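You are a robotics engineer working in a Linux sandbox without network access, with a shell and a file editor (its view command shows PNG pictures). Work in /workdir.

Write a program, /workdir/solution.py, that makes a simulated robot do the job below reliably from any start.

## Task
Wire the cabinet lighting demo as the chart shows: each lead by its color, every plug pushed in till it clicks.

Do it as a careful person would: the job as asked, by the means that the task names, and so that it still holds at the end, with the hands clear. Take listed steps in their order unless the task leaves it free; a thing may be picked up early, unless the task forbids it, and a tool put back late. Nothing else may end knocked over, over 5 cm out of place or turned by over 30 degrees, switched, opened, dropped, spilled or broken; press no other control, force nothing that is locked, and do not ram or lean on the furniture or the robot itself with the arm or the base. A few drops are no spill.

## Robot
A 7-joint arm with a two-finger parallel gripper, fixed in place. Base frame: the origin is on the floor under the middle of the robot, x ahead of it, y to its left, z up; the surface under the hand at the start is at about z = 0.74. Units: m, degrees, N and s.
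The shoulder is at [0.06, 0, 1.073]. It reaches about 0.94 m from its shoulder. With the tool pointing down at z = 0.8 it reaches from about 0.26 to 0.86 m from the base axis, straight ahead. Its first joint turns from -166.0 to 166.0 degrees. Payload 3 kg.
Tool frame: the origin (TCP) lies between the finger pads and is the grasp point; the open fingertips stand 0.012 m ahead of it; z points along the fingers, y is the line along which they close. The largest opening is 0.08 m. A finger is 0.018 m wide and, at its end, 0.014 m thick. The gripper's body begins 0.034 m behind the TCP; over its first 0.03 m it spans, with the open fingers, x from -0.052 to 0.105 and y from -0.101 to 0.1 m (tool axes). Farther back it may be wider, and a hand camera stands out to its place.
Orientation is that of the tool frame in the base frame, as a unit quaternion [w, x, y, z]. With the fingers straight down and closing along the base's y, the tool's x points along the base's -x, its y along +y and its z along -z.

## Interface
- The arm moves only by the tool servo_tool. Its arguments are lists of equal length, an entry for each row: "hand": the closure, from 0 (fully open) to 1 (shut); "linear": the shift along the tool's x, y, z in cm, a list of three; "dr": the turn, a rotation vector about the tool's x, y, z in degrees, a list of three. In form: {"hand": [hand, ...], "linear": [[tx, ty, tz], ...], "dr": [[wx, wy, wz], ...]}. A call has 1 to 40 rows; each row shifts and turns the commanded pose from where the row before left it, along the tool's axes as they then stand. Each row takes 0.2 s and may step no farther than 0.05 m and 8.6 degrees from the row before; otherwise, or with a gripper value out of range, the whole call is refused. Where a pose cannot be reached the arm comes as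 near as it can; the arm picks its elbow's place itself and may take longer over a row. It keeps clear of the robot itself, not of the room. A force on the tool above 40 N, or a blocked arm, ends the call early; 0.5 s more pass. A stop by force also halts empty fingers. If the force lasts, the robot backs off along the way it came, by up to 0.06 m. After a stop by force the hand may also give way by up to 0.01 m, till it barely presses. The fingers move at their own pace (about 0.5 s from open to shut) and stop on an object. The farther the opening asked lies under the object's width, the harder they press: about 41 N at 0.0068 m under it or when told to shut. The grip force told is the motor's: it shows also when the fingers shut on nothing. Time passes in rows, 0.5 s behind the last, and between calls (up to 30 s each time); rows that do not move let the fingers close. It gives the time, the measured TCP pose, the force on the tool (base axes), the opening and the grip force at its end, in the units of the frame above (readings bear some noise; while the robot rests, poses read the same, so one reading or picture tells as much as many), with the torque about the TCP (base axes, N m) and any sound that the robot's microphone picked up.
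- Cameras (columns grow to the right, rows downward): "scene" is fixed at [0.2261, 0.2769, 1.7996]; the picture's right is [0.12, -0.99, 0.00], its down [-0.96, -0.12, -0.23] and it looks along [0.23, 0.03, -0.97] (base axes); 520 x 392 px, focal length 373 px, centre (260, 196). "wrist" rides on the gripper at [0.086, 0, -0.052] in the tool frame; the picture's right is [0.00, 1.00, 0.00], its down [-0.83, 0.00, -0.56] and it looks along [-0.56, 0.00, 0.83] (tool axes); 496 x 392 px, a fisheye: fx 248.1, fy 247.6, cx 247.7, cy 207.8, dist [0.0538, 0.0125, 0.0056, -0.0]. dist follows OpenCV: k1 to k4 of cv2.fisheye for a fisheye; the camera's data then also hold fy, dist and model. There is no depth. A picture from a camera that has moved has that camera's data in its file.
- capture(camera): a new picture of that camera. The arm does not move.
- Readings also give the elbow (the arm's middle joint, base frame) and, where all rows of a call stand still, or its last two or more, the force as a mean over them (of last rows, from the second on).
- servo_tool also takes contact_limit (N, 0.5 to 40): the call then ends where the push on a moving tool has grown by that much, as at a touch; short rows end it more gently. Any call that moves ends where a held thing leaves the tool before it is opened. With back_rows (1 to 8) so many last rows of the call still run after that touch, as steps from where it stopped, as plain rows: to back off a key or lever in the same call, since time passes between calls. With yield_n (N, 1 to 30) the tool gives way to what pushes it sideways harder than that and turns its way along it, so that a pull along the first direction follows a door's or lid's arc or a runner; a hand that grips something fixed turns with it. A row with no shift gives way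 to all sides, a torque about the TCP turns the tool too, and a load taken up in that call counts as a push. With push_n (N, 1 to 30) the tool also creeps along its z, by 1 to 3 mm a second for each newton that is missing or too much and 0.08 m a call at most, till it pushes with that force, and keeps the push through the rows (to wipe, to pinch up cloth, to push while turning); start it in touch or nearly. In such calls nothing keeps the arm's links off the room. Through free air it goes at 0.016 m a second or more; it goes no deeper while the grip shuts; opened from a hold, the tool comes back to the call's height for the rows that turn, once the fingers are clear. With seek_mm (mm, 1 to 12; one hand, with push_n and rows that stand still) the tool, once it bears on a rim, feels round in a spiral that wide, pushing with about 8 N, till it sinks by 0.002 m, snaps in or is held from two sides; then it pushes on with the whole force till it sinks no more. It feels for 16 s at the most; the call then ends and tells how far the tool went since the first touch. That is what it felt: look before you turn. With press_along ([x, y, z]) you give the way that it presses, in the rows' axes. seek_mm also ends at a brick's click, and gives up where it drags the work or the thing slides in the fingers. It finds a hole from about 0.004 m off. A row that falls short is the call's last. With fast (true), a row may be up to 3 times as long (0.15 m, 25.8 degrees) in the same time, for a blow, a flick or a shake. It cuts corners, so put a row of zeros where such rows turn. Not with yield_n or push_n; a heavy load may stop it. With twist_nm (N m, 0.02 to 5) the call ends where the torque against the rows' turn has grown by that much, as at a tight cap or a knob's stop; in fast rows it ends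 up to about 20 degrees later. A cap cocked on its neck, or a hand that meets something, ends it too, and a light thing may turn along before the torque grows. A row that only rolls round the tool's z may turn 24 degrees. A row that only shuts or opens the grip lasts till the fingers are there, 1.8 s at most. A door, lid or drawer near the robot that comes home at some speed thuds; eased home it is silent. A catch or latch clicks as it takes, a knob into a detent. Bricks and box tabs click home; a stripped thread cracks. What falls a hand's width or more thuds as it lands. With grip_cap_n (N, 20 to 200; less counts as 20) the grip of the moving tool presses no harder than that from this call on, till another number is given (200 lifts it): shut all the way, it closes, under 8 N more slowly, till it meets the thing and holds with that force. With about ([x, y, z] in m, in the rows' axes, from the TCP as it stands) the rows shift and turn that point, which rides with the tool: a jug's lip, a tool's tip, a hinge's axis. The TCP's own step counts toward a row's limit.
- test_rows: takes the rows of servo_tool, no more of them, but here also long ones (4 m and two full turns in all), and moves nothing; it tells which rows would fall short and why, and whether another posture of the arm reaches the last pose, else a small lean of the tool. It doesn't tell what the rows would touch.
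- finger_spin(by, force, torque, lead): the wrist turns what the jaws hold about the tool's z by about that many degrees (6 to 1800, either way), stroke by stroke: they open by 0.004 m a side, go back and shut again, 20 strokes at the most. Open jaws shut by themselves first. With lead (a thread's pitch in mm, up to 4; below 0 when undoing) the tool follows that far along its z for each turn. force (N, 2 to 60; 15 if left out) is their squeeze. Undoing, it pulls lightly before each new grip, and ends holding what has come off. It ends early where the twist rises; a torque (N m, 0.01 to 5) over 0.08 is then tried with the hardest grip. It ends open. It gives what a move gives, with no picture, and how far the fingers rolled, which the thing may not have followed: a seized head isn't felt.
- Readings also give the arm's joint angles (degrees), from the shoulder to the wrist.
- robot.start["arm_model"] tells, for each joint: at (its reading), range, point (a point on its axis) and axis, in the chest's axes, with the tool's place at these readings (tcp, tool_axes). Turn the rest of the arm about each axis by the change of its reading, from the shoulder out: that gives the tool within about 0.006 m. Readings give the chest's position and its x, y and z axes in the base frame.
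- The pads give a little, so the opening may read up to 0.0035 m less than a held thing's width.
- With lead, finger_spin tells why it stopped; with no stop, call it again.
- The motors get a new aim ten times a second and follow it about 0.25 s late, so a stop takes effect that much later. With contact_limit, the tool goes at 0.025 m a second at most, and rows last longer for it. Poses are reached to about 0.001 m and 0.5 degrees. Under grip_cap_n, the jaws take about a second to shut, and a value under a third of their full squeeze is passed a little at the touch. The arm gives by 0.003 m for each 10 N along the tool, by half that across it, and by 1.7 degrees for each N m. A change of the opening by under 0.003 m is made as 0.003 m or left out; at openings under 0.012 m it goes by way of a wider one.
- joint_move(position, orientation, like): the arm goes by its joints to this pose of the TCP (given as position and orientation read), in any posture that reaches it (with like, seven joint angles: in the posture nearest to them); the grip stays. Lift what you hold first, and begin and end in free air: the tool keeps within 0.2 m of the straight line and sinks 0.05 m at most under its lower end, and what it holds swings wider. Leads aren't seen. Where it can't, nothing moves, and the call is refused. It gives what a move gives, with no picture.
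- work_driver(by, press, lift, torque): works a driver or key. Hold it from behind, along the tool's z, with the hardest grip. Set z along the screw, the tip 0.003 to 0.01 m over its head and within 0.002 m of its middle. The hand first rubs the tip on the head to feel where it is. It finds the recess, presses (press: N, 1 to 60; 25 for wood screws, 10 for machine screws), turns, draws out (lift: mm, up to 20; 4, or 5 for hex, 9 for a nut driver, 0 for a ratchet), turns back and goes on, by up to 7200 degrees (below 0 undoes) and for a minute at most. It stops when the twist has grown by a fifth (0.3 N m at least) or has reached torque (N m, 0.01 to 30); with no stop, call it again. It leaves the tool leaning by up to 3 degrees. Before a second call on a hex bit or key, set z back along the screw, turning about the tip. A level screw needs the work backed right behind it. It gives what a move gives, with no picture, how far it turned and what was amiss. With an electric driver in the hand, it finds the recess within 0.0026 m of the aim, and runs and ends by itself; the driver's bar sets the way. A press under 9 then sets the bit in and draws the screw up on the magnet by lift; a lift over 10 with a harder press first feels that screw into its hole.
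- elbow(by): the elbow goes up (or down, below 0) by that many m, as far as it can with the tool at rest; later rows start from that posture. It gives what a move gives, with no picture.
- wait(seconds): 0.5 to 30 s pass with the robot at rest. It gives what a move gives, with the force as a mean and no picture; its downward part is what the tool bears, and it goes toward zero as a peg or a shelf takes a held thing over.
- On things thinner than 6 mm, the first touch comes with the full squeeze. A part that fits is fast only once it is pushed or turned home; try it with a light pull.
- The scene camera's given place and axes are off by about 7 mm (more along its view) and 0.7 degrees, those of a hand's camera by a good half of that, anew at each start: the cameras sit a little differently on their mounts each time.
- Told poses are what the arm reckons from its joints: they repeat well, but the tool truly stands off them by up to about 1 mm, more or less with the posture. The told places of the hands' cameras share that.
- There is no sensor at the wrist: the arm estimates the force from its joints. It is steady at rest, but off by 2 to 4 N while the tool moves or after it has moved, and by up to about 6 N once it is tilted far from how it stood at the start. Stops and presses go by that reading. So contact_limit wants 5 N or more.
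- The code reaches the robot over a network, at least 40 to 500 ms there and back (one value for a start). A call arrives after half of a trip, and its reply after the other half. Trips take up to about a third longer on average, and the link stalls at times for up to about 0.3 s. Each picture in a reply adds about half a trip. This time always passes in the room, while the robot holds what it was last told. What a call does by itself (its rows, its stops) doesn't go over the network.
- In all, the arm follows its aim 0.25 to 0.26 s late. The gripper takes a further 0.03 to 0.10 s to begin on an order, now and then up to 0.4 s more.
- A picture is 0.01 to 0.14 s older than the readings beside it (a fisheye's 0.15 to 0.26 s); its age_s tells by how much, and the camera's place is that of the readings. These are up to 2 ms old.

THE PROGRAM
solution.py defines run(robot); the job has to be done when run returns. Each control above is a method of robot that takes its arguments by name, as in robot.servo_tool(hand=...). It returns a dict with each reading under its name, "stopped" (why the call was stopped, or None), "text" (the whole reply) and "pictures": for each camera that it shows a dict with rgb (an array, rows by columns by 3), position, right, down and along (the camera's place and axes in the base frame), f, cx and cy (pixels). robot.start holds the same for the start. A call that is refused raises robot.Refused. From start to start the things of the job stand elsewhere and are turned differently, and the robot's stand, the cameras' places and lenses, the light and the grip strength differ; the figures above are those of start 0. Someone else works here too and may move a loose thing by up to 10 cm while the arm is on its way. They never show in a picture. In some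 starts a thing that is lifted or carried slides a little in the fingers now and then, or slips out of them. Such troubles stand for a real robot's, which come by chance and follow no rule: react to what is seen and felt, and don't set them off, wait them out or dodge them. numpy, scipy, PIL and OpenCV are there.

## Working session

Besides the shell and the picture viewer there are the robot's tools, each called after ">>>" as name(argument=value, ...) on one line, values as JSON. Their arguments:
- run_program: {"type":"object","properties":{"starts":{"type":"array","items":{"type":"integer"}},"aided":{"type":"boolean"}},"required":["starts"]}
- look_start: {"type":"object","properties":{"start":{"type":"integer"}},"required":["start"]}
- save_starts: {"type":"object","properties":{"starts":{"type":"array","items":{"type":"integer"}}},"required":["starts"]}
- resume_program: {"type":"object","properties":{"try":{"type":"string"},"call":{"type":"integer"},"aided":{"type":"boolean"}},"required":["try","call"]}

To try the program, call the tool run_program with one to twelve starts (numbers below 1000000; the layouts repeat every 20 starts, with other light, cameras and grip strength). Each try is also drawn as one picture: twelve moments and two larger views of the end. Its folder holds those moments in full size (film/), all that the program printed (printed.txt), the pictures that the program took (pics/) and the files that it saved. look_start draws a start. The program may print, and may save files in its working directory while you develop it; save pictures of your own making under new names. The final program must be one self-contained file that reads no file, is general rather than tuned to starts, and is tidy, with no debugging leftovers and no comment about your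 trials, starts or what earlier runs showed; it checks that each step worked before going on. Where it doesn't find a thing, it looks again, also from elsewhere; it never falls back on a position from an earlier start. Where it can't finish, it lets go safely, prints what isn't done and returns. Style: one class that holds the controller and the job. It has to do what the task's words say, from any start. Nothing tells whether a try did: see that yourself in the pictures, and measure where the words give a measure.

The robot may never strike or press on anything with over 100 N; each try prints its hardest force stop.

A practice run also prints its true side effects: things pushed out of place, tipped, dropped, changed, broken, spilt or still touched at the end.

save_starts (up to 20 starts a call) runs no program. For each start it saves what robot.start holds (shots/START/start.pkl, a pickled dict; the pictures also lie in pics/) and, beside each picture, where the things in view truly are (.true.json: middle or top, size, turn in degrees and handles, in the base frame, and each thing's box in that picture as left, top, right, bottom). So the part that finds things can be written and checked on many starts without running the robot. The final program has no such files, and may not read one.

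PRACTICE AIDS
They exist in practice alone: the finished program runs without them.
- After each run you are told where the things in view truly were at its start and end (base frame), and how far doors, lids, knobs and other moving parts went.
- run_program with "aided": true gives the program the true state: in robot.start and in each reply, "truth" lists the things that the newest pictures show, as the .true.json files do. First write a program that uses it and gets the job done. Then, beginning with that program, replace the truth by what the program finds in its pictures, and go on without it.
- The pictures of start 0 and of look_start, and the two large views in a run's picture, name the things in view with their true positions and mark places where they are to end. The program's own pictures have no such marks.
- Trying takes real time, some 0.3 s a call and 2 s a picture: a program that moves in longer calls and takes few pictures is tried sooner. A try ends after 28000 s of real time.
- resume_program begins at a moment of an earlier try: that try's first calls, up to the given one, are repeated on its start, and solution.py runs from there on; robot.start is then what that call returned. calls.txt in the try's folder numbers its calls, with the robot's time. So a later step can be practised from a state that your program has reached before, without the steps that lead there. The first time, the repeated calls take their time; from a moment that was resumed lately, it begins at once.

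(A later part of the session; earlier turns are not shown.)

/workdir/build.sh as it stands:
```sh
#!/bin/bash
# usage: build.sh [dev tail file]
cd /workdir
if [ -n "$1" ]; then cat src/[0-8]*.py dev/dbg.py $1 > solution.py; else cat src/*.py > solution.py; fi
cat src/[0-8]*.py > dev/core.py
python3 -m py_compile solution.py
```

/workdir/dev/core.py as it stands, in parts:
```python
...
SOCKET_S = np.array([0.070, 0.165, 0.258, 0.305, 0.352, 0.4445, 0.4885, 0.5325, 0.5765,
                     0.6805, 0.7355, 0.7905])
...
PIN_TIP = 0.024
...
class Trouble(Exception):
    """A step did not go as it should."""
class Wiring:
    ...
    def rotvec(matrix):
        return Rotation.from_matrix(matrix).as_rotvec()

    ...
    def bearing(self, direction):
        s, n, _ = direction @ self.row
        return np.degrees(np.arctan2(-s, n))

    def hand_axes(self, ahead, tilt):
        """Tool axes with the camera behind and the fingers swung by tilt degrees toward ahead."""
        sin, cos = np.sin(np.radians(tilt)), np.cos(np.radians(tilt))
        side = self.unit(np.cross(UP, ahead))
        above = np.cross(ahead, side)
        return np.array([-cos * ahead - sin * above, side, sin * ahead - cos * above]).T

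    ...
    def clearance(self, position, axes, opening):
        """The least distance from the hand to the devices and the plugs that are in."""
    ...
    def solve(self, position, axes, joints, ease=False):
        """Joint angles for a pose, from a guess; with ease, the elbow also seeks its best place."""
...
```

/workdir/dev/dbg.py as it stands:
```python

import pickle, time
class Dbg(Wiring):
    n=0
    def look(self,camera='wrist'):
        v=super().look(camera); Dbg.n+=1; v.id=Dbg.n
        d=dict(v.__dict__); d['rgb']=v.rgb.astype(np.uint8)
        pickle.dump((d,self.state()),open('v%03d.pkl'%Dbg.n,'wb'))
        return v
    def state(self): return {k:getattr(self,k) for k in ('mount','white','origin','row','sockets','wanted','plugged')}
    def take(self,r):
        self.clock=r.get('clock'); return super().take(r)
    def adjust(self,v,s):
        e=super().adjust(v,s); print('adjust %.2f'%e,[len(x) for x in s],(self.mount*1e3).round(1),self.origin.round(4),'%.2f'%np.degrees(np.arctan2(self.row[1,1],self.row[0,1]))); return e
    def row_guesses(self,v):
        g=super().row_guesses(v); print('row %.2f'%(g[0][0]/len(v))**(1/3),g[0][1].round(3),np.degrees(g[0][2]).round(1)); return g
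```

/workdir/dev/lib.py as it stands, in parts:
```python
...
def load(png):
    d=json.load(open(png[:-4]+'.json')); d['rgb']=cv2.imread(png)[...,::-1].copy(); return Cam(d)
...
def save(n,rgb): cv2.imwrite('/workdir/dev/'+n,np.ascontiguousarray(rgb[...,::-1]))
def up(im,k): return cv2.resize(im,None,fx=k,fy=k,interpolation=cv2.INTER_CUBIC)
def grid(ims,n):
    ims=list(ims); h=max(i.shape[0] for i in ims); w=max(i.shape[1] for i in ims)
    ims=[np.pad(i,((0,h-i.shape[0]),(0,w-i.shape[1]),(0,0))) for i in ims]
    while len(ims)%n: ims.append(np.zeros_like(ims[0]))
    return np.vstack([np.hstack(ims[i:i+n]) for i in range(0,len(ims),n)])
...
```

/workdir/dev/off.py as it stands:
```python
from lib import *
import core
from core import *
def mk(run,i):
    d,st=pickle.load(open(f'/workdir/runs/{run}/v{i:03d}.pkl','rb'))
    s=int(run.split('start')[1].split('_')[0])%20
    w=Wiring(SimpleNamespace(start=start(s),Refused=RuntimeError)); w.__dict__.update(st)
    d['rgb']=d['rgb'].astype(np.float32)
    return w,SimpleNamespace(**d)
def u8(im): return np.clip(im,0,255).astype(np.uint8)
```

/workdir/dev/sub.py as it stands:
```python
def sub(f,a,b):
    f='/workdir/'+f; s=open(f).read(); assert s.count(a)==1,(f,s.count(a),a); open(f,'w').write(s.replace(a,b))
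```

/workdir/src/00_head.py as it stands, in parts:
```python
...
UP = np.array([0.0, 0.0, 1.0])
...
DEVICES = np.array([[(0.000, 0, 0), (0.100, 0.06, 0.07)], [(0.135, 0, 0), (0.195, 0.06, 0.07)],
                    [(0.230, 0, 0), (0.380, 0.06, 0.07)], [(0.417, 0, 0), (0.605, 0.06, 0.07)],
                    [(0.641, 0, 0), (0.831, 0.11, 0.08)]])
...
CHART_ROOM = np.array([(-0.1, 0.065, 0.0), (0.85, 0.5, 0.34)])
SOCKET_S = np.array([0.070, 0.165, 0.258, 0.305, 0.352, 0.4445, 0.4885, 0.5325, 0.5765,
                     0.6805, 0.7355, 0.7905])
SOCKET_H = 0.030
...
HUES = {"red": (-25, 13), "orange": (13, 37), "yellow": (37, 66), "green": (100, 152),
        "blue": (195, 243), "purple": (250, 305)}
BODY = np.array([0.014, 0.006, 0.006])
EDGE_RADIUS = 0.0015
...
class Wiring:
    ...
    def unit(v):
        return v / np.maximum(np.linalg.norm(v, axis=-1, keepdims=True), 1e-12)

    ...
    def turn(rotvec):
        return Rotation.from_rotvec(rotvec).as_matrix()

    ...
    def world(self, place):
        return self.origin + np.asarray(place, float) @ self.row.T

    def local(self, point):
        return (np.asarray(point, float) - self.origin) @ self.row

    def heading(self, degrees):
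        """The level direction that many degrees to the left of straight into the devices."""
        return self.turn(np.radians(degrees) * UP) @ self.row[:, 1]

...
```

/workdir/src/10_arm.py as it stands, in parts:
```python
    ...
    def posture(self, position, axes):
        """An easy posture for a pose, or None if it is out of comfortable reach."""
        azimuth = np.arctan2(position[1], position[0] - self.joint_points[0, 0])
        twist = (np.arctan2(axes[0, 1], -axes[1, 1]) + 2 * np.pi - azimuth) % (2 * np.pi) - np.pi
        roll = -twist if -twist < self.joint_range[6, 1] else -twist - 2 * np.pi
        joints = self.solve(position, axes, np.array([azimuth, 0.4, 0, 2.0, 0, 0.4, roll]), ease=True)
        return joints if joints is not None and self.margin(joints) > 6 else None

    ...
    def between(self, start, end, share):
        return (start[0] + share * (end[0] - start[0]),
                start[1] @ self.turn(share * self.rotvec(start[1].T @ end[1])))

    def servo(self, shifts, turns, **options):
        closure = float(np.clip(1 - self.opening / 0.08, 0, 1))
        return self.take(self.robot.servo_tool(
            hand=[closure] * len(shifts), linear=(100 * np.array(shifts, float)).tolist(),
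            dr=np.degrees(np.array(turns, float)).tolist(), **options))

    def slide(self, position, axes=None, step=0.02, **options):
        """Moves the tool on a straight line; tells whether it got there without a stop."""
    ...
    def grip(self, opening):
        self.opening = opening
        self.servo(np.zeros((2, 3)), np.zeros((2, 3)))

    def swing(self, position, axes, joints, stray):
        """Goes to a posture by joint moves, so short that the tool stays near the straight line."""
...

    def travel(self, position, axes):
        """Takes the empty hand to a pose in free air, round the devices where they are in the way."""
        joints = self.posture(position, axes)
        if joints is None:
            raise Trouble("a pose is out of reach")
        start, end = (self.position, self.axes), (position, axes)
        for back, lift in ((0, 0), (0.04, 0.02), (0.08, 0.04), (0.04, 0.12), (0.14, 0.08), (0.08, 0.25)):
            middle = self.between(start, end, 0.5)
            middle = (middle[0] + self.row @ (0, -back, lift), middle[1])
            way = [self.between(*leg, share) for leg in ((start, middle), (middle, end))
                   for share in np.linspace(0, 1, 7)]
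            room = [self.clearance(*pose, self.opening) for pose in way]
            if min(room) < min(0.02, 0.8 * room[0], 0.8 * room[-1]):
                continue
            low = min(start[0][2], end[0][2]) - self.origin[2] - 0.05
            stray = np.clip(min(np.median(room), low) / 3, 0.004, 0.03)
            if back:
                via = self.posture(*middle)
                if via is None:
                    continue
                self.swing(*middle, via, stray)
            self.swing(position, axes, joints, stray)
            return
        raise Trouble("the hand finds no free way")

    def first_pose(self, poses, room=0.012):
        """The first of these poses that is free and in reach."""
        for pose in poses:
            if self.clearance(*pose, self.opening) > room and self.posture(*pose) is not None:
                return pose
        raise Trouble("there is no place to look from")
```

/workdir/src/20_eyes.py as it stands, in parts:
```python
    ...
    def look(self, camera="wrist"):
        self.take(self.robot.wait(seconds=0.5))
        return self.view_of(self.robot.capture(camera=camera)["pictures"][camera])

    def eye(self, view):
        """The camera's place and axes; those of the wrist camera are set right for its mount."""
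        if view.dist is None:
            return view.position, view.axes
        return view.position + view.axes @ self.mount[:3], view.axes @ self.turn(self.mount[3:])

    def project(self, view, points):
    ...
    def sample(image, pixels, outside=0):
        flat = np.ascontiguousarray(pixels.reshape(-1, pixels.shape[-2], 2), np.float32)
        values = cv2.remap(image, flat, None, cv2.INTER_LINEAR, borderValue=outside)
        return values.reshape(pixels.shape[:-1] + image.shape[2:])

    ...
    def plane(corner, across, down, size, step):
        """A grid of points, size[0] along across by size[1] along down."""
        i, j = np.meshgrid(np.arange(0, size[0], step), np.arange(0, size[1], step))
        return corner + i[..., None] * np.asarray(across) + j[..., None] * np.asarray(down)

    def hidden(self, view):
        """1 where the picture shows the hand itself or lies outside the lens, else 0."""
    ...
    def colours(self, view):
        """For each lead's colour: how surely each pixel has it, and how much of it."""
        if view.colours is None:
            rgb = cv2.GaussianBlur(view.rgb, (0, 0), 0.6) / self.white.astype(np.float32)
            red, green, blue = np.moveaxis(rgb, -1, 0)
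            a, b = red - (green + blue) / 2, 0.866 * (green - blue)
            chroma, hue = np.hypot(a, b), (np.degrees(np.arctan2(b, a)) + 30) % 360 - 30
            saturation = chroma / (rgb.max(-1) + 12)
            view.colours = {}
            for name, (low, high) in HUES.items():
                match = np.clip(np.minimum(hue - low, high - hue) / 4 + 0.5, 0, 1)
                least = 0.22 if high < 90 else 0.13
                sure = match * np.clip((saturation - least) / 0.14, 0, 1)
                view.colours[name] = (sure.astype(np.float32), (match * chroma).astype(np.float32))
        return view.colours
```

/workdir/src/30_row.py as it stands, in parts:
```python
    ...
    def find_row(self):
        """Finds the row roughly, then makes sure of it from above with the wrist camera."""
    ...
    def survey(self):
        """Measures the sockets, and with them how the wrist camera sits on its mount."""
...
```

>>> run_program(starts=[8,19])

```text
start 8: the program ran to its end; ended at 56 s after 38 calls; force stops 0; side effects: none; picture: runs/007_start8/film.png
truly, at the start (base frame, m): purple lead middle [0.344, 0.359, 0.743]; purple plug middle [0.376, 0.471, 0.746], turned -36.0 degrees; purple plug middle [0.44, 0.424, 0.746], turned -36.0 degrees; yellow lead middle [0.273, 0.477, 0.743]; yellow plug middle [0.29, 0.593, 0.746], turned -29.0 degrees; yellow plug middle [0.36, 0.554, 0.746], turned -29.0 degrees; orange lead middle [0.437, 0.31, 0.743]; orange plug middle [0.512, 0.399, 0.746], turned -60.0 degrees; orange plug middle [0.552, 0.329, 0.746], turned -60.0 degrees; red lead middle [0.811, -0.033, 0.743]; red plug middle [0.858, 0.074, 0.746], turned -44.0 degrees; red plug middle [0.916, 0.019, 0.746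], turned -44.0 degrees; green lead middle [0.54, 0.129, 0.743]; green plug middle [0.559, 0.244, 0.746], turned -29.0 degrees; green plug middle [0.629, 0.205, 0.746], turned -29.0 degrees; blue lead middle [0.66, 0.027, 0.743]
truly, at the end (base frame, m): purple lead middle [0.344, 0.359, 0.743]; purple plug middle [0.376, 0.471, 0.746], turned -36.0 degrees; purple plug middle [0.44, 0.424, 0.746], turned -36.0 degrees; yellow lead middle [0.273, 0.477, 0.743]; yellow plug middle [0.29, 0.593, 0.746], turned -29.0 degrees; yellow plug middle [0.36, 0.554, 0.746], turned -29.0 degrees; orange lead middle [0.437, 0.31, 0.743]; orange plug middle [0.512, 0.399, 0.746], turned -60.0 degrees; orange plug middle [0.552, 0.329, 0.746], turned -60.0 degrees; red lead middle [0.811, -0.033, 0.743]; red plug middle [0.858, 0.074, 0.746], turned -44.0 degrees; red plug middle [0.916, 0.019, 0.746], turned -44.0 degrees; green lead middle [0.54, 0.129, 0.743]; green plug middle [0.559, 0.244, 0.746], turned -29.0 degrees; green plug middle [0.629, 0.205, 0.746], turned -29.0 degrees; blue lead middle [0.66, 0.027, 0.743]
row 0.91 [0.354 0.651 0.74 ] 45.0
row 0.95 [0.357 0.647 0.74 ] 45.0
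adjust 0.07 [5, 7, 6, 7, 6, 5, 4] [ 0.6  4.1 -7.1  6.9 -4.5  1.7] [0.3542 0.6497 0.7396] 44.99
adjust 0.08 [5, 7, 6, 7, 6, 5, 3] [ 0.6  4.1 -7.1  6.9 -4.6  1.7] [0.3542 0.6497 0.7396] 44.99
[[-0.   0.2  0.3  0.2  0.2 -0.2 -0.2 -0.2 -0.2 -0.1 -0.1 -0. ]
 [ 0.   0.1 -0.   0.   0.  -0.  -0.1 -0.1 -0.   0.1  0.   0. ]
 [ 0.   0.   0.1  0.  -0.1 -0.   0.  -0.  -0.  -0.2 -0.1 -0. ]] 38.9

start 19: the program ran to its end; ended at 42 s after 38 calls; force stops 0; side effects: none; picture: runs/007_start19/film.png
truly, at the start (base frame, m): purple lead middle [0.26, 0.33, 0.743]; purple plug middle [0.344, 0.411, 0.746], turned -66.0 degrees; purple plug middle [0.377, 0.338, 0.746], turned -66.0 degrees; yellow lead middle [0.137, 0.391, 0.742]; yellow plug middle [0.231, 0.46, 0.746], turned -74.0 degrees; yellow plug middle [0.253, 0.383, 0.746], turned -74.0 degrees; orange lead middle [0.41, 0.2, 0.743]; orange plug middle [0.438, 0.313, 0.746], turned -34.0 degrees; orange plug middle [0.504, 0.269, 0.746], turned -34.0 degrees; red lead middle [0.795, -0.092, 0.743]; red plug middle [0.786, 0.024, 0.746], turned -16.0 degrees; red plug middle [0.863, 0.003, 0.746], turned -15.0 degrees; green lead middle [0.55, 0.15, 0.743]; green plug middle [0.584, 0.261, 0.746], turned -37.0 degrees; green plug middle [0.648, 0.213, 0.746], turned -37.0 degrees; blue lead middle [0.603, 0.041, 0.743]
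truly, at the end (base frame, m): purple lead middle [0.26, 0.33, 0.743]; purple plug middle [0.344, 0.411, 0.746], turned -66.0 degrees; purple plug middle [0.377, 0.338, 0.746], turned -66.0 degrees; yellow lead middle [0.137, 0.391, 0.742]; yellow plug middle [0.231, 0.46, 0.746], turned -74.0 degrees; yellow plug middle [0.253, 0.383, 0.746], turned -74.0 degrees; orange lead middle [0.41, 0.2, 0.743]; orange plug middle [0.438, 0.313, 0.746], turned -34.0 degrees; orange plug middle [0.504, 0.269, 0.746], turned -34.0 degrees; red lead middle [0.795, -0.092, 0.743]; red plug middle [0.786, 0.024, 0.746], turned -16.0 degrees; red plug middle [0.863, 0.003, 0.746], turned -15.0 degrees; green lead middle [0.55, 0.15, 0.743]; green plug middle [0.584, 0.261, 0.746], turned -37.0 degrees; green plug middle [0.648, 0.213, 0.746], turned -37.0 degrees; blue lead middle [0.603, 0.041, 0.743]
row 0.76 [0.318 0.615 0.74 ] 45.0
row 0.98 [0.313 0.606 0.74 ] 46.5
adjust 0.08 [5, 7, 5, 7, 4, 4, 3] [ 2.   0.4  1.3  2.5 -6.1  3.9] [0.318  0.6145 0.7399] 45.05
adjust 0.08 [5, 7, 5, 7, 5, 4, 3] [ 2.   0.4  1.3  2.7 -5.8  3.8] [0.318  0.6145 0.7399] 45.05
[[ 0.   0.6  0.5  0.4  0.4 -0.2 -0.2 -0.3 -0.3 -0.4 -0.3 -0.2]
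 [-0.  -0.   0.  -0.   0.   0.  -0.1  0.   0.   0.1 -0.  -0. ]
 [ 0.  -0.1  0.   0.1  0.1  0.1  0.1  0.   0.  -0.1 -0.1 -0.1]] 30.1
```

```bash
cd /workdir; python3 - <<'E'
import sys; sys.path.insert(0,'dev')
from sub import sub
sub('src/00_head.py',"""0.352, 0.4445, 0.4885, 0.5325, 0.5765,
                     0.6805, 0.7355, 0.7905])""","""0.352, 0.444, 0.488, 0.532, 0.576, 0.680, 0.735, 0.790])""")
E
cat > src/40_plugs.py <<'E'
    # ---------------------------------------------------------------- the plugs

    def plug_at(self, centre, ahead):
        side = self.unit(np.cross(UP, ahead))
        return SimpleNamespace(centre=np.array(centre, float), axes=np.array([ahead, side, np.cross(ahead, side)]).T)

    def outline(self, view, plug, grow=0.0):
        """The pixels of the plug's body, grown by that much."""
        corners = plug.centre + (np.array(list(product((-1, 1), repeat=3))) * (BODY + grow)) @ plug.axes.T
        mask = np.zeros(view.rgb.shape[:2], np.float32)
        hull = cv2.convexHull((8 * self.project(view, corners)).round().astype(np.int32))
        return cv2.fillConvexPoly(mask, hull, 1, shift=3)

    def loose_plugs(self, view, colour):
        """The plugs of that colour that lie on the table in this view, the surest first."""
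        step = 0.001
        middle = self.local(self.eye(view)[0])
        points = self.plane(self.world((middle[0] - 0.3, -0.42, BODY[2])), *self.row.T[:2], (0.6, 0.46), step)
        pixels = self.project(view, points)
        own = self.colours(view)[colour][0] * (1 - self.hidden(view))
        for k in self.plugged:
            if self.wanted[k] == colour:
                own = own * (1 - self.outline(view, self.seated(k), 0.003))
        others = sum(sure for name, (sure, _) in self.colours(view).items() if name != colour)
        own, others = self.sample(own, pixels), self.sample(np.minimum(others, 1), pixels)
        place = self.local(points)
        own[(place[..., 1] > -0.003) & (place[..., 0] > DEVICES[-1, 0, 0] - 0.035)] = 0
        evidence = np.maximum(own, 0.5 * others)

        x, y = np.meshgrid(np.arange(-26, 27), np.abs(np.arange(-14, 15)))
        pattern = (1.0 * ((np.abs(x) <= 13) & (y <= 5)) + 2.5 * ((x < -14) & (x > -24) & (y <= 2))
                   - 0.6 * ((np.abs(x) <= 14) & (y >= 10)) - 1.5 * ((x >= 19) & (y <= 6))
                   - 0.6 * ((x < -18) & (y >= 7) & (y <= 11)))
        pattern = (pattern / pattern[pattern > 0].sum()).astype(np.float32)
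        thick = cv2.blur(own, (9, 9))
        guesses = []
        for _ in range(8):
            _, most, _, spot = cv2.minMaxLoc(thick)
            if most < 0.62:
                break
            cv2.circle(thick, spot, 13, 0, -1)
            best = []
            for angle in np.radians(np.arange(0, 360, 7.5)):
                spin = np.array([[np.cos(angle), -np.sin(angle)], [np.sin(angle), np.cos(angle)]])
                patch = cv2.warpAffine(evidence, np.c_[spin, spot - spin @ (40, 19)], (81, 39),
                                       flags=cv2.INTER_LINEAR | cv2.WARP_INVERSE_MAP)
                _, score, _, (i, j) = cv2.minMaxLoc(cv2.matchTemplate(patch, pattern, cv2.TM_CCORR))
                best.append((score, angle, *(spot + spin @ (i - 14, j - 5))))
            guesses.append(max(best))
        plugs = []
        for score, angle, i, j in sorted(guesses, reverse=True):
            centre = points[0, 0] + self.row @ (i * step, j * step, 0)
            if score > 0.45 and all(np.linalg.norm(centre - plug.centre) > 0.011 for plug in plugs):
                plug = self.fit_plug([view], colour, self.plug_at(centre, self.heading(np.degrees(angle) - 90)),
                                     (0.005, 0.005, 0.0003, 0.01, 0.01, 0.2))
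                plug.score = score
                if plug.fit > 0.35 and all(np.linalg.norm(plug.centre - other.centre) > 0.011 for other in plugs):
                    plugs.append(plug)
        return plugs

    def seated(self, socket):
        """Where a plug stands when it is home in that socket."""
        return self.plug_at(self.sockets[socket] - BODY[0] * self.row[:, 1], self.row[:, 1])

    def rim_edges(self, view, colour, plug, reach, held):
        """Points along the body's outline, their outward normals and the colour's edge near each."""
        corners = np.array(list(product((-1, 1), repeat=3))) * (BODY - EDGE_RADIUS)
        pixels = self.project(view, plug.centre + corners @ plug.axes.T)
        hull = cv2.convexHull(pixels.astype(np.float32), returnPoints=False).ravel()
        points, normals = [], []
        for a, b in zip(hull, np.roll(hull, -1)):
            along = pixels[b] - pixels[a]
            normal = self.unit(along[::-1] * (1, -1))
            normal *= np.sign(normal @ (pixels[a] - pixels.mean(0)))
            count = int(np.linalg.norm(along) / 1.5) + 1
            points += [corners[a] + (corners[b] - corners[a]) * (k + 0.5) / count for k in range(count)]
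            normals += [normal] * count
        points, normals = np.array(points), np.array(normals)
        rim = self.rim(view, plug, points, normals)
        steps = np.arange(-reach - 3, reach + 3.01, 0.25)
        chroma = self.sample(self.colours(view)[colour][1], rim[:, None] + steps[:, None] * normals[:, None])
        inside = np.array([chroma[:, k - 10:k].mean(1) for k in range(12, len(steps) - 12)]).T
        outside = np.array([chroma[:, k + 1:k + 11].mean(1) for k in range(12, len(steps) - 12)]).T
        at = (inside - outside).argmax(1)
        rows = np.arange(len(at))
        near = at[:, None] + 12 + np.arange(-8, 9)
        fall = np.maximum(chroma[rows[:, None], near - 1] - chroma[rows[:, None], near + 1], 0) ** 2 + 1e-9
        edges = rim + ((fall * steps[near]).sum(1) / fall.sum(1))[:, None] * normals
        inside, outside = inside[rows, at], outside[rows, at]
        good = (inside > max(8, 0.3 * np.median(inside))) & (outside < 0.55 * inside)
        if not held:
            good &= self.sample(self.hidden(view), edges[None], 1)[0] < 0.5
        return points[good], normals[good], edges[good], len(good)

    def rim(self, view, plug, points, normals):
        points = plug.centre + points @ plug.axes.T
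        bulge = EDGE_RADIUS * view.focal[0] / np.linalg.norm(points - self.eye(view)[0], axis=-1)
        return self.project(view, points) + bulge[:, None] * normals

    def fit_plug(self, views, colour, guess, leeway, held=False):
        """Fits the plug's outline to its colour's edges; leeway is how far each of six ways may be off."""
        def moved(x):
            x = x * leeway
            return SimpleNamespace(centre=guess.centre + guess.axes @ x[:3], axes=guess.axes @ self.turn(x[3:]))

        def misfit(x, found):
            return np.concatenate([((self.rim(view, moved(x), points, normals) - edges) * normals).sum(1)
                                   for view, (points, normals, edges, _) in zip(views, found)])

        x = np.zeros(6)
        for reach in (7, 5, 4, 3, 2, 2):
            found = [self.rim_edges(view, colour, moved(x), reach, held) for view in views]
            for _ in range(3):
                errors = misfit(x, found)
                slopes = np.array([misfit(x + 0.01 * e, found) - errors for e in np.eye(6)]).T / 0.01
                weights = 1 / (1 + (errors / (0.35 * reach)) ** 2)
                x = x - np.linalg.solve(slopes.T * weights @ slopes + np.eye(6), slopes.T @ (weights * errors) + x)
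        plug, errors = moved(x), np.abs(misfit(x, found))
        parts = np.split(errors, np.cumsum([len(points) for points, *_ in found])[:-1])
        plug.fit = min((part < 1.0).sum() / count for part, (*_, count) in zip(parts, found))
        return plug

E
./build.sh; cd dev; cat >> off.py <<'E'
def truth(s):
    T={}
    for c in ['scene','wrist']:
        for t in json.load(open(f'/workdir/shots/{s%20}/pics/000_{c}.true.json'))['things']:
            if 'plug' in t['name']: T[(t['name'].split()[0],tuple(t['centre']))]=t['yaw']+90
    return T
def draw(w,v,plugs,k=2,im=None):
    if im is None: im=np.ascontiguousarray(up(u8(v.rgb),k))
    for p in plugs:
        C=np.array(list(product((-1,1),repeat=3)))*BODY
        px=(w.project(v,p.centre+C@p.axes.T)+0.5)*k-0.5
        for a in range(8):
            for b in range(a):
                if bin(a^b).count('1')==1: cv2.line(im,tuple((px[a]*8).round().astype(int)),tuple((px[b]*8).round().astype(int)),(255,255,255),1,cv2.LINE_AA,3)
        t=(w.project(v,p.centre+0.024*p.axes[:,0])+0.5)*k-0.5
        cv2.circle(im,tuple(t.round().astype(int)),2,(0,255,255),-1)
    return im
E
cat > p1.py <<'E'
from off import *
import time
ims=[]
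for s in (8,19):
    T=truth(s)
    for i in range(9,13):
        w,v=mk(f'007_start{s}',i); al=[]; t=time.time()
        for c in HUES:
            for p in w.loose_plugs(v,c):
                al.append(p); o=''
                for (cc,ctr),yaw in T.items():
                    if cc==c and np.linalg.norm(p.centre-ctr)<0.03: o='%s %.1f'%(((p.centre-ctr)@p.axes*1e3).round(1),np.degrees(np.arctan2(p.axes[1,0],p.axes[0,0]))-yaw)
                print(s,i,c,'off %.2f score %.2f fit %.2f'%(np.linalg.norm((p.centre-w.eye(v)[0])[:2]),p.score,p.fit),o)
        if s==8: ims.append(draw(w,v,al,1.6))
print(time.time()-t)
save('t.png',grid(ims,2))
E
python3 p1.py
```

```text
8 9 orange off 0.22 score 0.97 fit 0.93 [ 0.  -1.2 -0.4] -1.3
8 9 orange off 0.28 score 0.84 fit 0.93 [ 0.6 -0.5 -0.4] -1.1
8 9 yellow off 0.13 score 1.00 fit 0.85 [ 0.2 -1.5 -0.4] -0.6
8 9 yellow off 0.15 score 1.00 fit 0.61 [-0.7 -1.4 -0.4] 3.2
8 9 purple off 0.09 score 1.00 fit 0.89 [ 0.2 -0.8 -0.4] -0.3
8 9 purple off 0.15 score 0.99 fit 0.91 [ 0.5 -1.5 -0.4] -1.0
8 10 orange off 0.12 score 1.00 fit 0.89 [ 0.8 -0.8 -0.4] -1.4
8 10 orange off 0.12 score 1.00 fit 0.76 [ 0.3 -1.  -0.4] 2.6
8 10 yellow off 0.26 score 0.94 fit 0.91 [-0.1 -1.6 -0.4] 1.9
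8 10 yellow off 0.32 score 0.86 fit 0.59 [ 0.8  1.6 -0.3] -180.5
8 10 green off 0.14 score 0.99 fit 0.90 [ 0.2 -1.6 -0.4] -0.9
8 10 green off 0.22 score 0.88 fit 0.88 [-0.1 -1.6 -0.4] 0.1
8 10 purple off 0.12 score 0.99 fit 0.56 [ 0.7 -1.2 -0.4] 4.1
8 10 purple off 0.17 score 0.99 fit 0.92 [ 0.2 -0.8 -0.4] 1.1
8 11 red off 0.30 score 0.80 fit 0.90 [ 0.4 -2.3 -0.3] 0.9
8 11 orange off 0.17 score 0.97 fit 0.92 [ 0.5 -0.7 -0.4] 0.3
8 11 orange off 0.24 score 0.84 fit 0.89 [ 0.2 -1.1 -0.4] 0.6
8 11 green off 0.07 score 1.00 fit 0.88 [-0.6 -1.5 -0.4] -0.1
8 11 green off 0.08 score 1.00 fit 0.88 [-0.2 -1.2 -0.4] 0.2
8 11 blue off 0.10 score 1.00 fit 0.89 
8 11 blue off 0.18 score 0.93 fit 0.89 
8 11 purple off 0.29 score 0.85 fit 0.89 [ 0.5 -1.2 -0.4] 0.6
8 12 red off 0.15 score 1.00 fit 0.77 [ 0.4 -2.  -0.4] -3.3
8 12 red off 0.20 score 0.98 fit 0.91 [ 0.  -2.  -0.4] -0.6
8 12 green off 0.20 score 0.98 fit 0.90 [-0.5 -1.4 -0.4] -0.1
8 12 green off 0.27 score 0.96 fit 0.54 [-0.1 -1.3 -0.3] -0.5
8 12 blue off 0.13 score 1.00 fit 0.67 
8 12 blue off 0.09 score 0.99 fit 0.84 
19 9 orange off 0.21 score 0.86 fit 0.89 [ 0.5 -0.7 -0.1] 0.3
19 9 orange off 0.29 score 0.81 fit 0.60 [ 0.3 -1.6 -0.1] -6.0
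19 9 yellow off 0.05 score 1.00 fit 0.89 [ 0.6  0.1 -0.1] 0.2
19 9 yellow off 0.03 score 0.88 fit 0.90 [ 1.3 -0.5 -0. ] 0.9
19 9 purple off 0.09 score 1.00 fit 0.85 [ 0.9 -0.7 -0.1] -1.4
19 9 purple off 0.14 score 1.00 fit 0.90 [ 0.7 -0.6 -0.1] -0.1
19 10 orange off 0.06 score 1.00 fit 0.85 [ 0.1 -0.4 -0.1] -0.2
19 10 orange off 0.11 score 1.00 fit 0.90 [ 0.  -1.2 -0.1] -0.4
19 10 yellow off 0.18 score 0.93 fit 0.74 [-0.3  0.4 -0.1] 1.3
19 10 green off 0.19 score 0.98 fit 0.90 [-0.2 -0.4 -0.1] -1.3
19 10 green off 0.26 score 0.86 fit 0.91 [ 0.3 -0.4 -0.1] -1.8
19 10 blue off 0.28 score 0.79 fit 0.90 
19 10 purple off 0.07 score 0.99 fit 0.83 [ 0.4  0.  -0.1] -0.1
19 10 purple off 0.15 score 0.98 fit 0.88 [ 0.7 -0.2 -0.1] -0.2
19 11 red off 0.27 score 0.80 fit 0.90 [ 0.6 -0.4 -0.1] 1.9
19 11 orange off 0.14 score 1.00 fit 0.88 [ 0.2 -0.2 -0.1] 1.4
19 11 orange off 0.21 score 0.92 fit 0.91 [ 0.6  0.6 -0.1] 0.8
19 11 green off 0.14 score 1.00 fit 0.75 [ 0.6  0.  -0.1] -3.2
19 11 green off 0.14 score 0.99 fit 0.62 [ 0.5  0.4 -0.1] 4.1
19 11 blue off 0.11 score 1.00 fit 0.91 
19 11 blue off 0.17 score 0.97 fit 0.91 
19 12 red off 0.11 score 1.00 fit 0.90 [ 0.5 -0.4 -0.1] 1.1
19 12 red off 0.18 score 0.94 fit 0.90 [ 0.3 -0.8 -0.1] -1.2
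19 12 green off 0.23 score 0.98 fit 0.89 [ 0.6  0.4 -0.1] 3.0
19 12 green off 0.29 score 0.88 fit 0.91 [ 0.6  0.9 -0.1] 2.5
19 12 blue off 0.10 score 1.00 fit 0.56 
19 12 blue off 0.16 score 0.99 fit 0.93 
0.9987647533416748
```

View /workdir/dev/t.png

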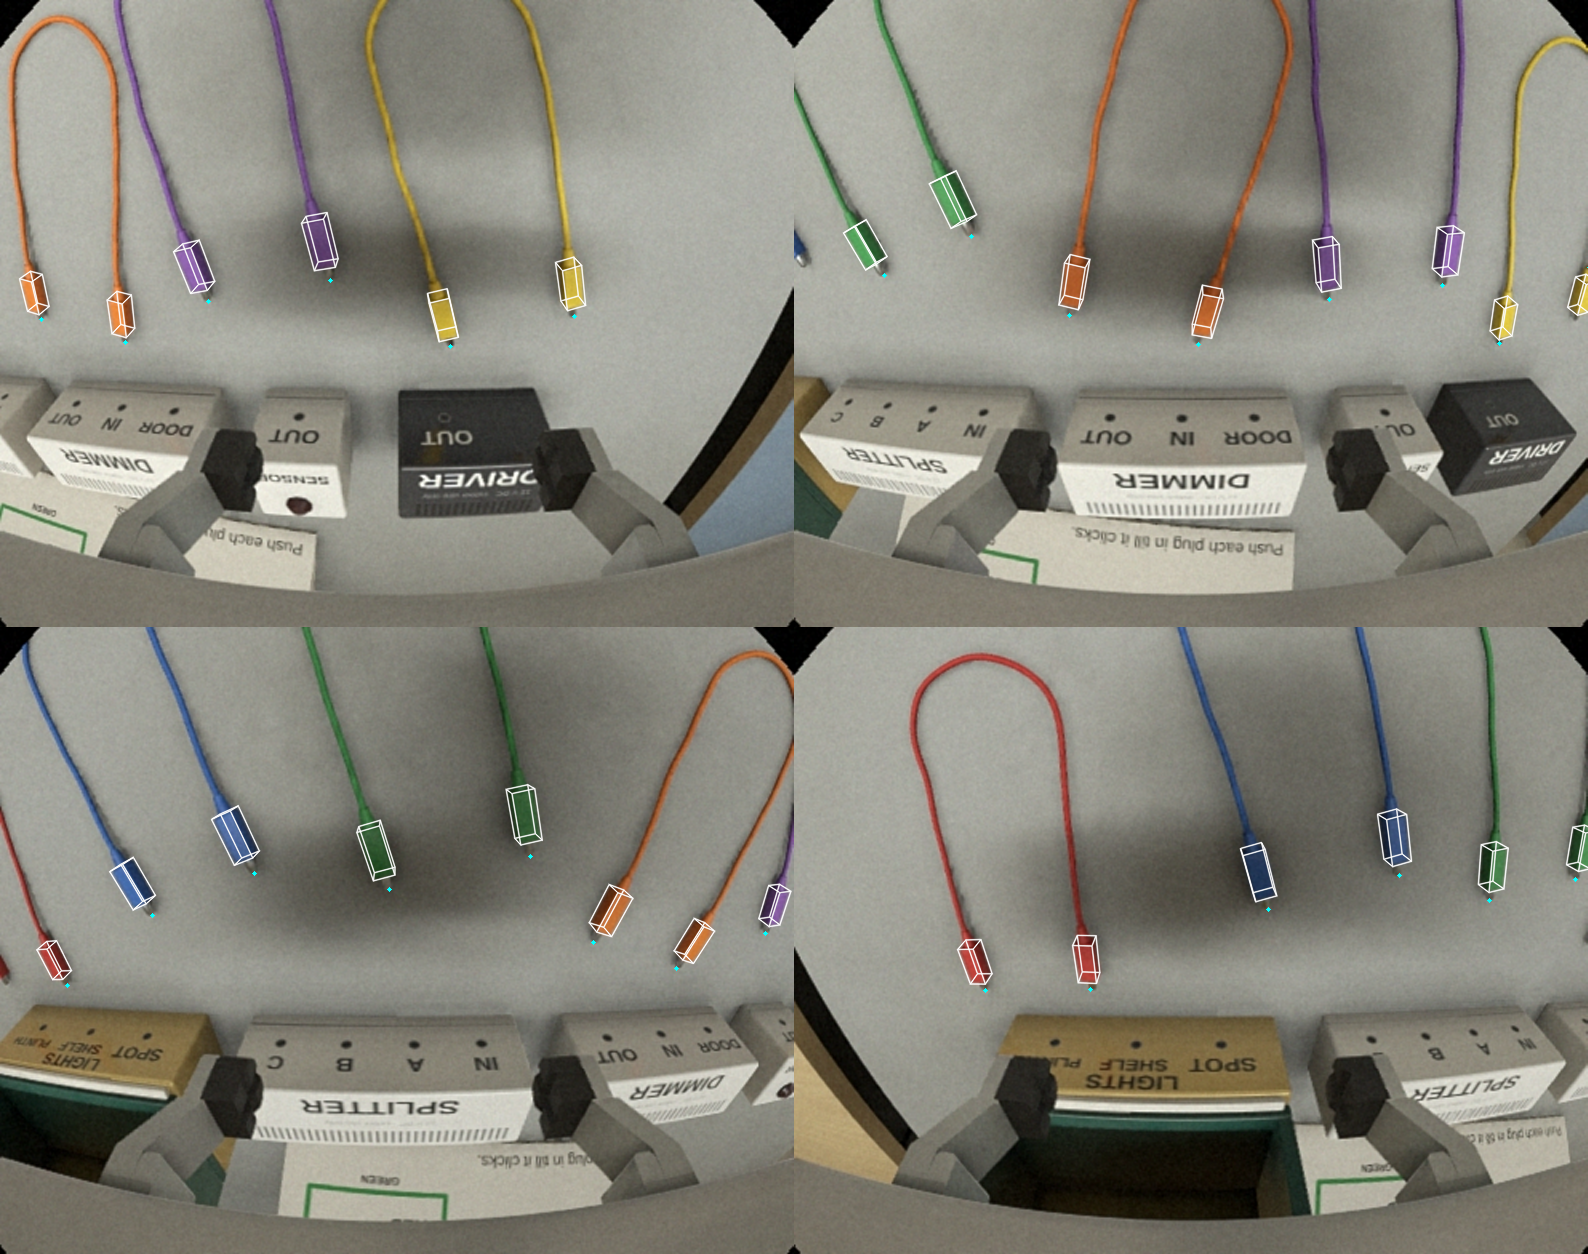

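```bash
cd /workdir/dev; cat > p2.py <<'E'
from off import *
import sys
for pw in (0,0.6,0.8,1.0):
  E=[]
  for s in (8,19):
    T=truth(s)
    for i in range(9,13):
        w,v=mk(f'007_start{s}',i)
        cs=w.colours(v); br=cv2.GaussianBlur(v.rgb,(0,0),0.6).max(-1)
        v.colours={k:(a,(b*(150/(br+12))**pw).astype(np.float32)) for k,(a,b) in cs.items()}
        for c in HUES:
            for p in w.loose_plugs(v,c):
                for (cc,ctr),yaw in T.items():
                    if cc==c and np.linalg.norm(p.centre-ctr)<0.03 and np.linalg.norm((p.centre-w.eye(v)[0])[:2])<0.24: E.append([s,*((p.centre-ctr)@p.axes*1e3),np.degrees(np.arctan2(p.axes[1,0],p.axes[0,0]))-yaw,p.fit])
  E=np.array(E); print(pw,len(E),[E[E[:,0]==s].std(0)[1:].round(2) for s in (8,19)],E[:,-1].mean().round(2),E[:,-1].min().round(2),np.abs(E[:,-2]).max().round(1))
E
python3 p2.py
```

```text
0 35 [array([0.42, 0.39, 0.01, 1.75, 0.11]), array([0.37, 0.48, 0.02, 1.6 , 0.08])] 0.85 0.56 4.1
0.6 35 [array([0.43, 0.4 , 0.01, 0.84, 0.02]), array([0.38, 0.49, 0.03, 1.37, 0.04])] 0.89 0.73 3.0
0.8 35 [array([0.45, 0.41, 0.02, 0.69, 0.02]), array([0.4 , 0.49, 0.03, 1.35, 0.03])] 0.89 0.79 2.9
1.0 35 [array([0.48, 0.42, 0.02, 0.64, 0.02]), array([0.41, 0.5 , 0.04, 1.33, 0.05])] 0.88 0.7 2.9
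```

```bash
cd /workdir; python3 - <<'E'
import sys; sys.path.insert(0,'dev')
from sub import sub
sub('src/20_eyes.py',"""            saturation = chroma / (rgb.max(-1) + 12)
""","""            bright = rgb.max(-1) + 12
            saturation, chroma = chroma / bright, chroma * (150 / bright) ** 0.7
""")
s=open('src/10_arm.py').read()
a=s.index('    def travel('); b=s.index('    def first_pose(')
s=s[:a]+'''    def route(self, position, axes):
        """Poses that lead the hand there on straight lines, round the devices where they are in the way."""
        start, end = (self.position, self.axes), (position, axes)
        for back, lift in ((0, 0), (0.04, 0.01), (0.08, 0.02), (0.04, 0.08), (0.14, 0.08), (0.08, 0.25)):
            middle = self.between(start, end, 0.5)
            middle = (middle[0] + self.row @ (0, -back, lift), middle[1])
            room = [self.clearance(*self.between(*leg, share), self.opening)
                    for leg in ((start, middle), (middle, end)) for share in np.linspace(0, 1, 8)]
            if min(room) >= min(0.015, 0.7 * room[0], 0.7 * room[-1]) and self.posture(*middle) is not None:
                return [middle, end] if back else [end], np.median(room)
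        raise Trouble("the hand finds no free way")

    def travel(self, position, axes):
        """Takes the empty hand to a pose in free air."""
        if self.posture(position, axes) is None:
            raise Trouble("a pose is out of reach")
        poses, room = self.route(position, axes)
        low = min(self.position[2], position[2]) - self.origin[2] - 0.04
        for pose in poses:
            self.swing(*pose, self.posture(*pose), np.clip(min(room, low) / 3, 0.004, 0.03))

    def carry(self, position, axes):
        """Takes a held thing to a pose, stopping if its cord catches; the elbow is set right on the way."""
        for end in self.route(position, axes)[0]:
            start = (self.position, self.axes)
            way = max(np.linalg.norm(end[0] - start[0]) / 0.09, np.linalg.norm(self.rotvec(start[1].T @ end[1])) / 0.35)
            for share in np.linspace(0, 1, int(way) + 2)[1:]:
                if not self.slide(*self.between(start, end, share), step=0.005, contact_limit=9):
                    raise Trouble("the plug was stopped on its way")
                easy = self.posture(self.position, self.axes)
                if easy is not None and np.abs(easy - self.joints).max() > 0.35:
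                    self.swing(self.position, self.axes, easy, 0.003)

'''+s[b:]
open('src/10_arm.py','w').write(s)
E
cat > src/60_job.py <<'E'
    # ---------------------------------------------------------------- picking a plug up

    def look_down(self, point, height=0.15):
        """A picture from above that shows the point and the cord behind it."""
        s, n, _ = self.local(point)
        self.travel(*self.first_pose(
            [(self.world((s, min(n + 0.02, -0.03) - back, height)), self.hand_axes(self.heading(0), tilt))
             for tilt in (0, 10, 20) for back in (0, 0.025, 0.05, 0.09)], room=0.02))
        return self.look()

    def spot_plug(self, colour, near):
        """The loose plug of that colour nearest to a point, seen from right above it, and that view."""
        for _ in range(3):
            view = self.look_down(near)
            plugs = self.loose_plugs(view, colour)
            if not plugs:
                break
            plug = min(plugs, key=lambda plug: np.linalg.norm(plug.centre - near))
            if np.linalg.norm((plug.centre - near)[:2]) < 0.05:
                return plug, view
            near = plug.centre
        raise Trouble(f"no loose {colour} plug is in view")

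    def grasp_pose(self, plug, tilt, back, lift, swivel=0):
        """The tool's pose for a grasp that far behind the body's middle, the fingertips lift above the table."""
        axes = self.hand_axes(self.turn(np.radians(swivel) * UP) @ plug.axes[:, 0], tilt)
        position = plug.centre - back * plug.axes[:, 0]
        rest = max(plug.centre[2] - BODY[2], self.origin[2])
        position[2] = rest + lift - 0.012 * axes[2, 2] + 0.009 * abs(axes[2, 0])
        return position, axes

    def clutter(self, view, plug, pose, opening):
        """The area, in square millimetres, of other plugs and cords where the fingers come down and close."""
        position, axes = pose
        side = axes[:, 1]
        ahead = np.cross(side, UP)
        anything = np.minimum(sum(sure for sure, _ in self.colours(view).values()), 1)
        anything = anything * (1 - self.outline(view, plug, 0.0015))
        middle = (position + 0.006 * axes[:, 2]) * (1, 1, 0) + (self.origin[2] + 0.005) * UP
        x, y = np.meshgrid(np.arange(-0.012, 0.0121, 0.001), np.arange(0.006, opening / 2 + 0.017, 0.001))
        points = middle + x[..., None] * ahead + np.array([y, -y])[..., None] * side
        return self.sample(anything, self.project(view, points)).sum()

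    def plan_grasp(self, plug, view, socket):
        """The best grasp that is free, in reach and lets the hand get to the socket."""
        tilts = (20, 25) if SOCKET_S[socket] > DEVICES[-1, 0, 0] else (15, 20, 10, 25, 5)
        plans = []
        for (rank, tilt), back, opening, swivel in product(enumerate(tilts), (0.005, 0.009, 0.002, 0.013),
                                                           (0.026, 0.019), (0, -12, 12)):
            pose = self.grasp_pose(plug, tilt, back, 0.0012, swivel)
            clutter = self.clutter(view, plug, pose, opening + 0.4 * abs(swivel) / 1000)
            cost = clutter / 8 + 0.3 * rank + 200 * abs(back - 0.005) + 0.5 * (opening < 0.02) + abs(swivel) / 8
            plans.append(SimpleNamespace(cost=cost, clutter=clutter, pose=pose, tilt=tilt, back=back, swivel=swivel,
                                         opening=opening + 0.4 * abs(swivel) / 1000))
        for plan in sorted(plans, key=lambda plan: plan.cost):
            position, axes = plan.pose
            if (min(self.clearance(position + h * UP, axes, plan.opening) for h in (0, 0.025, 0.05)) > 0.004
                    and all(self.posture(position + h * UP, axes) is not None for h in (0, 0.05))):
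                return plan
        return None

    def pick(self, colour, near, socket):
        """Picks up the plug nearest to a point; gives its pose in the tool frame."""
        plug, above = self.spot_plug(colour, near)
        plan = self.plan_grasp(plug, above, socket)
        if plan is None:
            raise Trouble(f"the {colour} plug can't be taken where it lies")
        self.grip(plan.opening)
        self.travel(plan.pose[0] + 0.05 * UP, plan.pose[1])
        plug = self.fit_plug([above, self.look()], colour, plug, (0.004, 0.004, 0.003, 0.05, 0.08, 0.15))
        if plug.fit < 0.45:
            raise Trouble(f"the {colour} plug is no longer where it lay")
        position, axes = self.grasp_pose(plug, plan.tilt, plan.back, 0.0012, plan.swivel)
        if not self.slide(position + 0.012 * UP, axes, step=0.005, contact_limit=7):
            raise Trouble("the fingers met something on their way down")
        self.slide(position, axes, step=0.002, contact_limit=6)
        self.grip(0)
        if not 0.0095 < self.width < 0.013:
            raise Trouble(f"the fingers did not get the {colour} plug by its sides")
        held = SimpleNamespace(centre=(plug.centre - self.position) @ self.axes * (1, 0, 1),
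                               axes=self.hand_axes(np.array([1.0, 0, 0]), plan.tilt).T)
        self.slide(self.position + 0.042 * UP, step=0.005, contact_limit=9)
        return held

    # ---------------------------------------------------------------- plugging it in

    def tool_for(self, held, centre, ahead):
        """The tool's pose that puts the held plug there."""
        axes = self.plug_at(centre, ahead).axes @ held.axes.T
        return centre - axes @ held.centre, axes

    def check_hold(self, colour, held):
        """Measures how the plug now sits in the fingers."""
        view = self.look()
        guess = SimpleNamespace(centre=self.position + self.axes @ held.centre, axes=self.axes @ held.axes)
        plug = self.fit_plug([view], colour, guess, (0.002, 0.001, 0.002, 0.01, 0.06, 0.01), held=True)
        return SimpleNamespace(centre=(plug.centre - self.position) @ self.axes, axes=self.axes.T @ plug.axes,
                               fit=plug.fit)

    def insert(self, colour, held, socket):
        into, home = self.row[:, 1], self.seated(socket).centre
        self.carry(*self.tool_for(held, home - 0.035 * into + 0.018 * UP, into))
        self.slide(*self.tool_for(held, home - 0.025 * into, into), step=0.005, contact_limit=8)
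        held = self.check_hold(colour, held)
        self.slide(*self.tool_for(held, home - 0.013 * into, into), step=0.003)
        self.push(held, socket)
        self.plugged.add(socket)
        self.grip(0.024)
        self.slide(self.position + 0.04 * UP - 0.01 * into, step=0.01)

    def push(self, held, socket):
        along = (self.axes.T @ self.row[:, 1]).tolist()
        return self.servo(np.zeros((3, 3)), np.zeros((3, 3)), push_n=22, seek_mm=3, press_along=along)

E
cat >> dev/dbg.py <<'E'
    def plan_grasp(self,plug,view,socket):
        p=super().plan_grasp(plug,view,socket)
        print(' plug',self.local(plug.centre).round(3),'bear %.0f fit %.2f'%(self.bearing(plug.axes[:,0]),plug.fit),'v',view.id,p and {k:round(float(v),3) for k,v in p.__dict__.items() if k!='pose'}); return p
    def check_hold(self,c,held):
        h=super().check_hold(c,held)
        print(' hold v%d d'%Dbg.n,((h.centre-held.centre)@held.axes*1e3).round(1),np.degrees(self.rotvec(held.axes.T@h.axes)).round(1),'fit %.2f'%h.fit,'w',self.width,'q',np.degrees(self.joints).round(0))
        pickle.dump((held,h,c),open('h%03d.pkl'%Dbg.n,'wb')); return h
    def tip(self,held,socket): return ((self.position+self.axes@(held.centre+PIN_TIP*held.axes[:,0])-self.sockets[socket])@self.row*1e3).round(1)
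    def push(self,held,socket):
        a=self.tip(held,socket); t=self.clock; r=super().push(held,socket)
        print(' push',a,'->',self.tip(held,socket),'%.1fs'%(self.clock-t),(self.force@self.row).round(0),[l for l in r['text'].split('\n') if not l.startswith(('joint','chest','elbow','orient','clock','position','ft_','force','mean','grip_w','finger_f'))]); return r
E
cat > dev/t_base.py <<'E'
def run(robot):
    w=Dbg(robot); w.find_row(); w.survey()
    w.wanted='purple yellow yellow purple orange orange red green blue blue red green'.split()
    seen={c:[] for c in HUES}
    for s in (0.08,0.3,0.52,0.74):
        v=w.look_down(w.world((s,-0.12,0)),0.17)
        for c in HUES:
            for p in w.loose_plugs(v,c):
                if abs(w.local(p.centre)[0]-s)<0.2 and all(np.linalg.norm(p.centre-q)>0.015 for q in seen[c]): seen[c].append(p.centre)
    for c in ['yellow','orange','blue','purple','green','red']:
        socks=[k for k in range(12) if w.wanted[k]==c]; pl=sorted(seen[c],key=lambda p:w.local(p)[0])
        pairs=sorted(zip(pl,socks),key=lambda x:np.linalg.norm(x[0]-w.sockets[x[1]]))
        for p,k in pairs:
            print(c,k,w.clock)
            try: w.insert(c,w.pick(c,p,k),k)
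            except Trouble as e:
                print('TROUBLE',e); w.grip(0.03); w.slide(w.position+0.05*UP)
    for s in (0.7,0.42,0.15): w.look_down(w.world((s,-0.1,0)),0.17)
E
./build.sh dev/t_base.py
```

```text
(no output)
```

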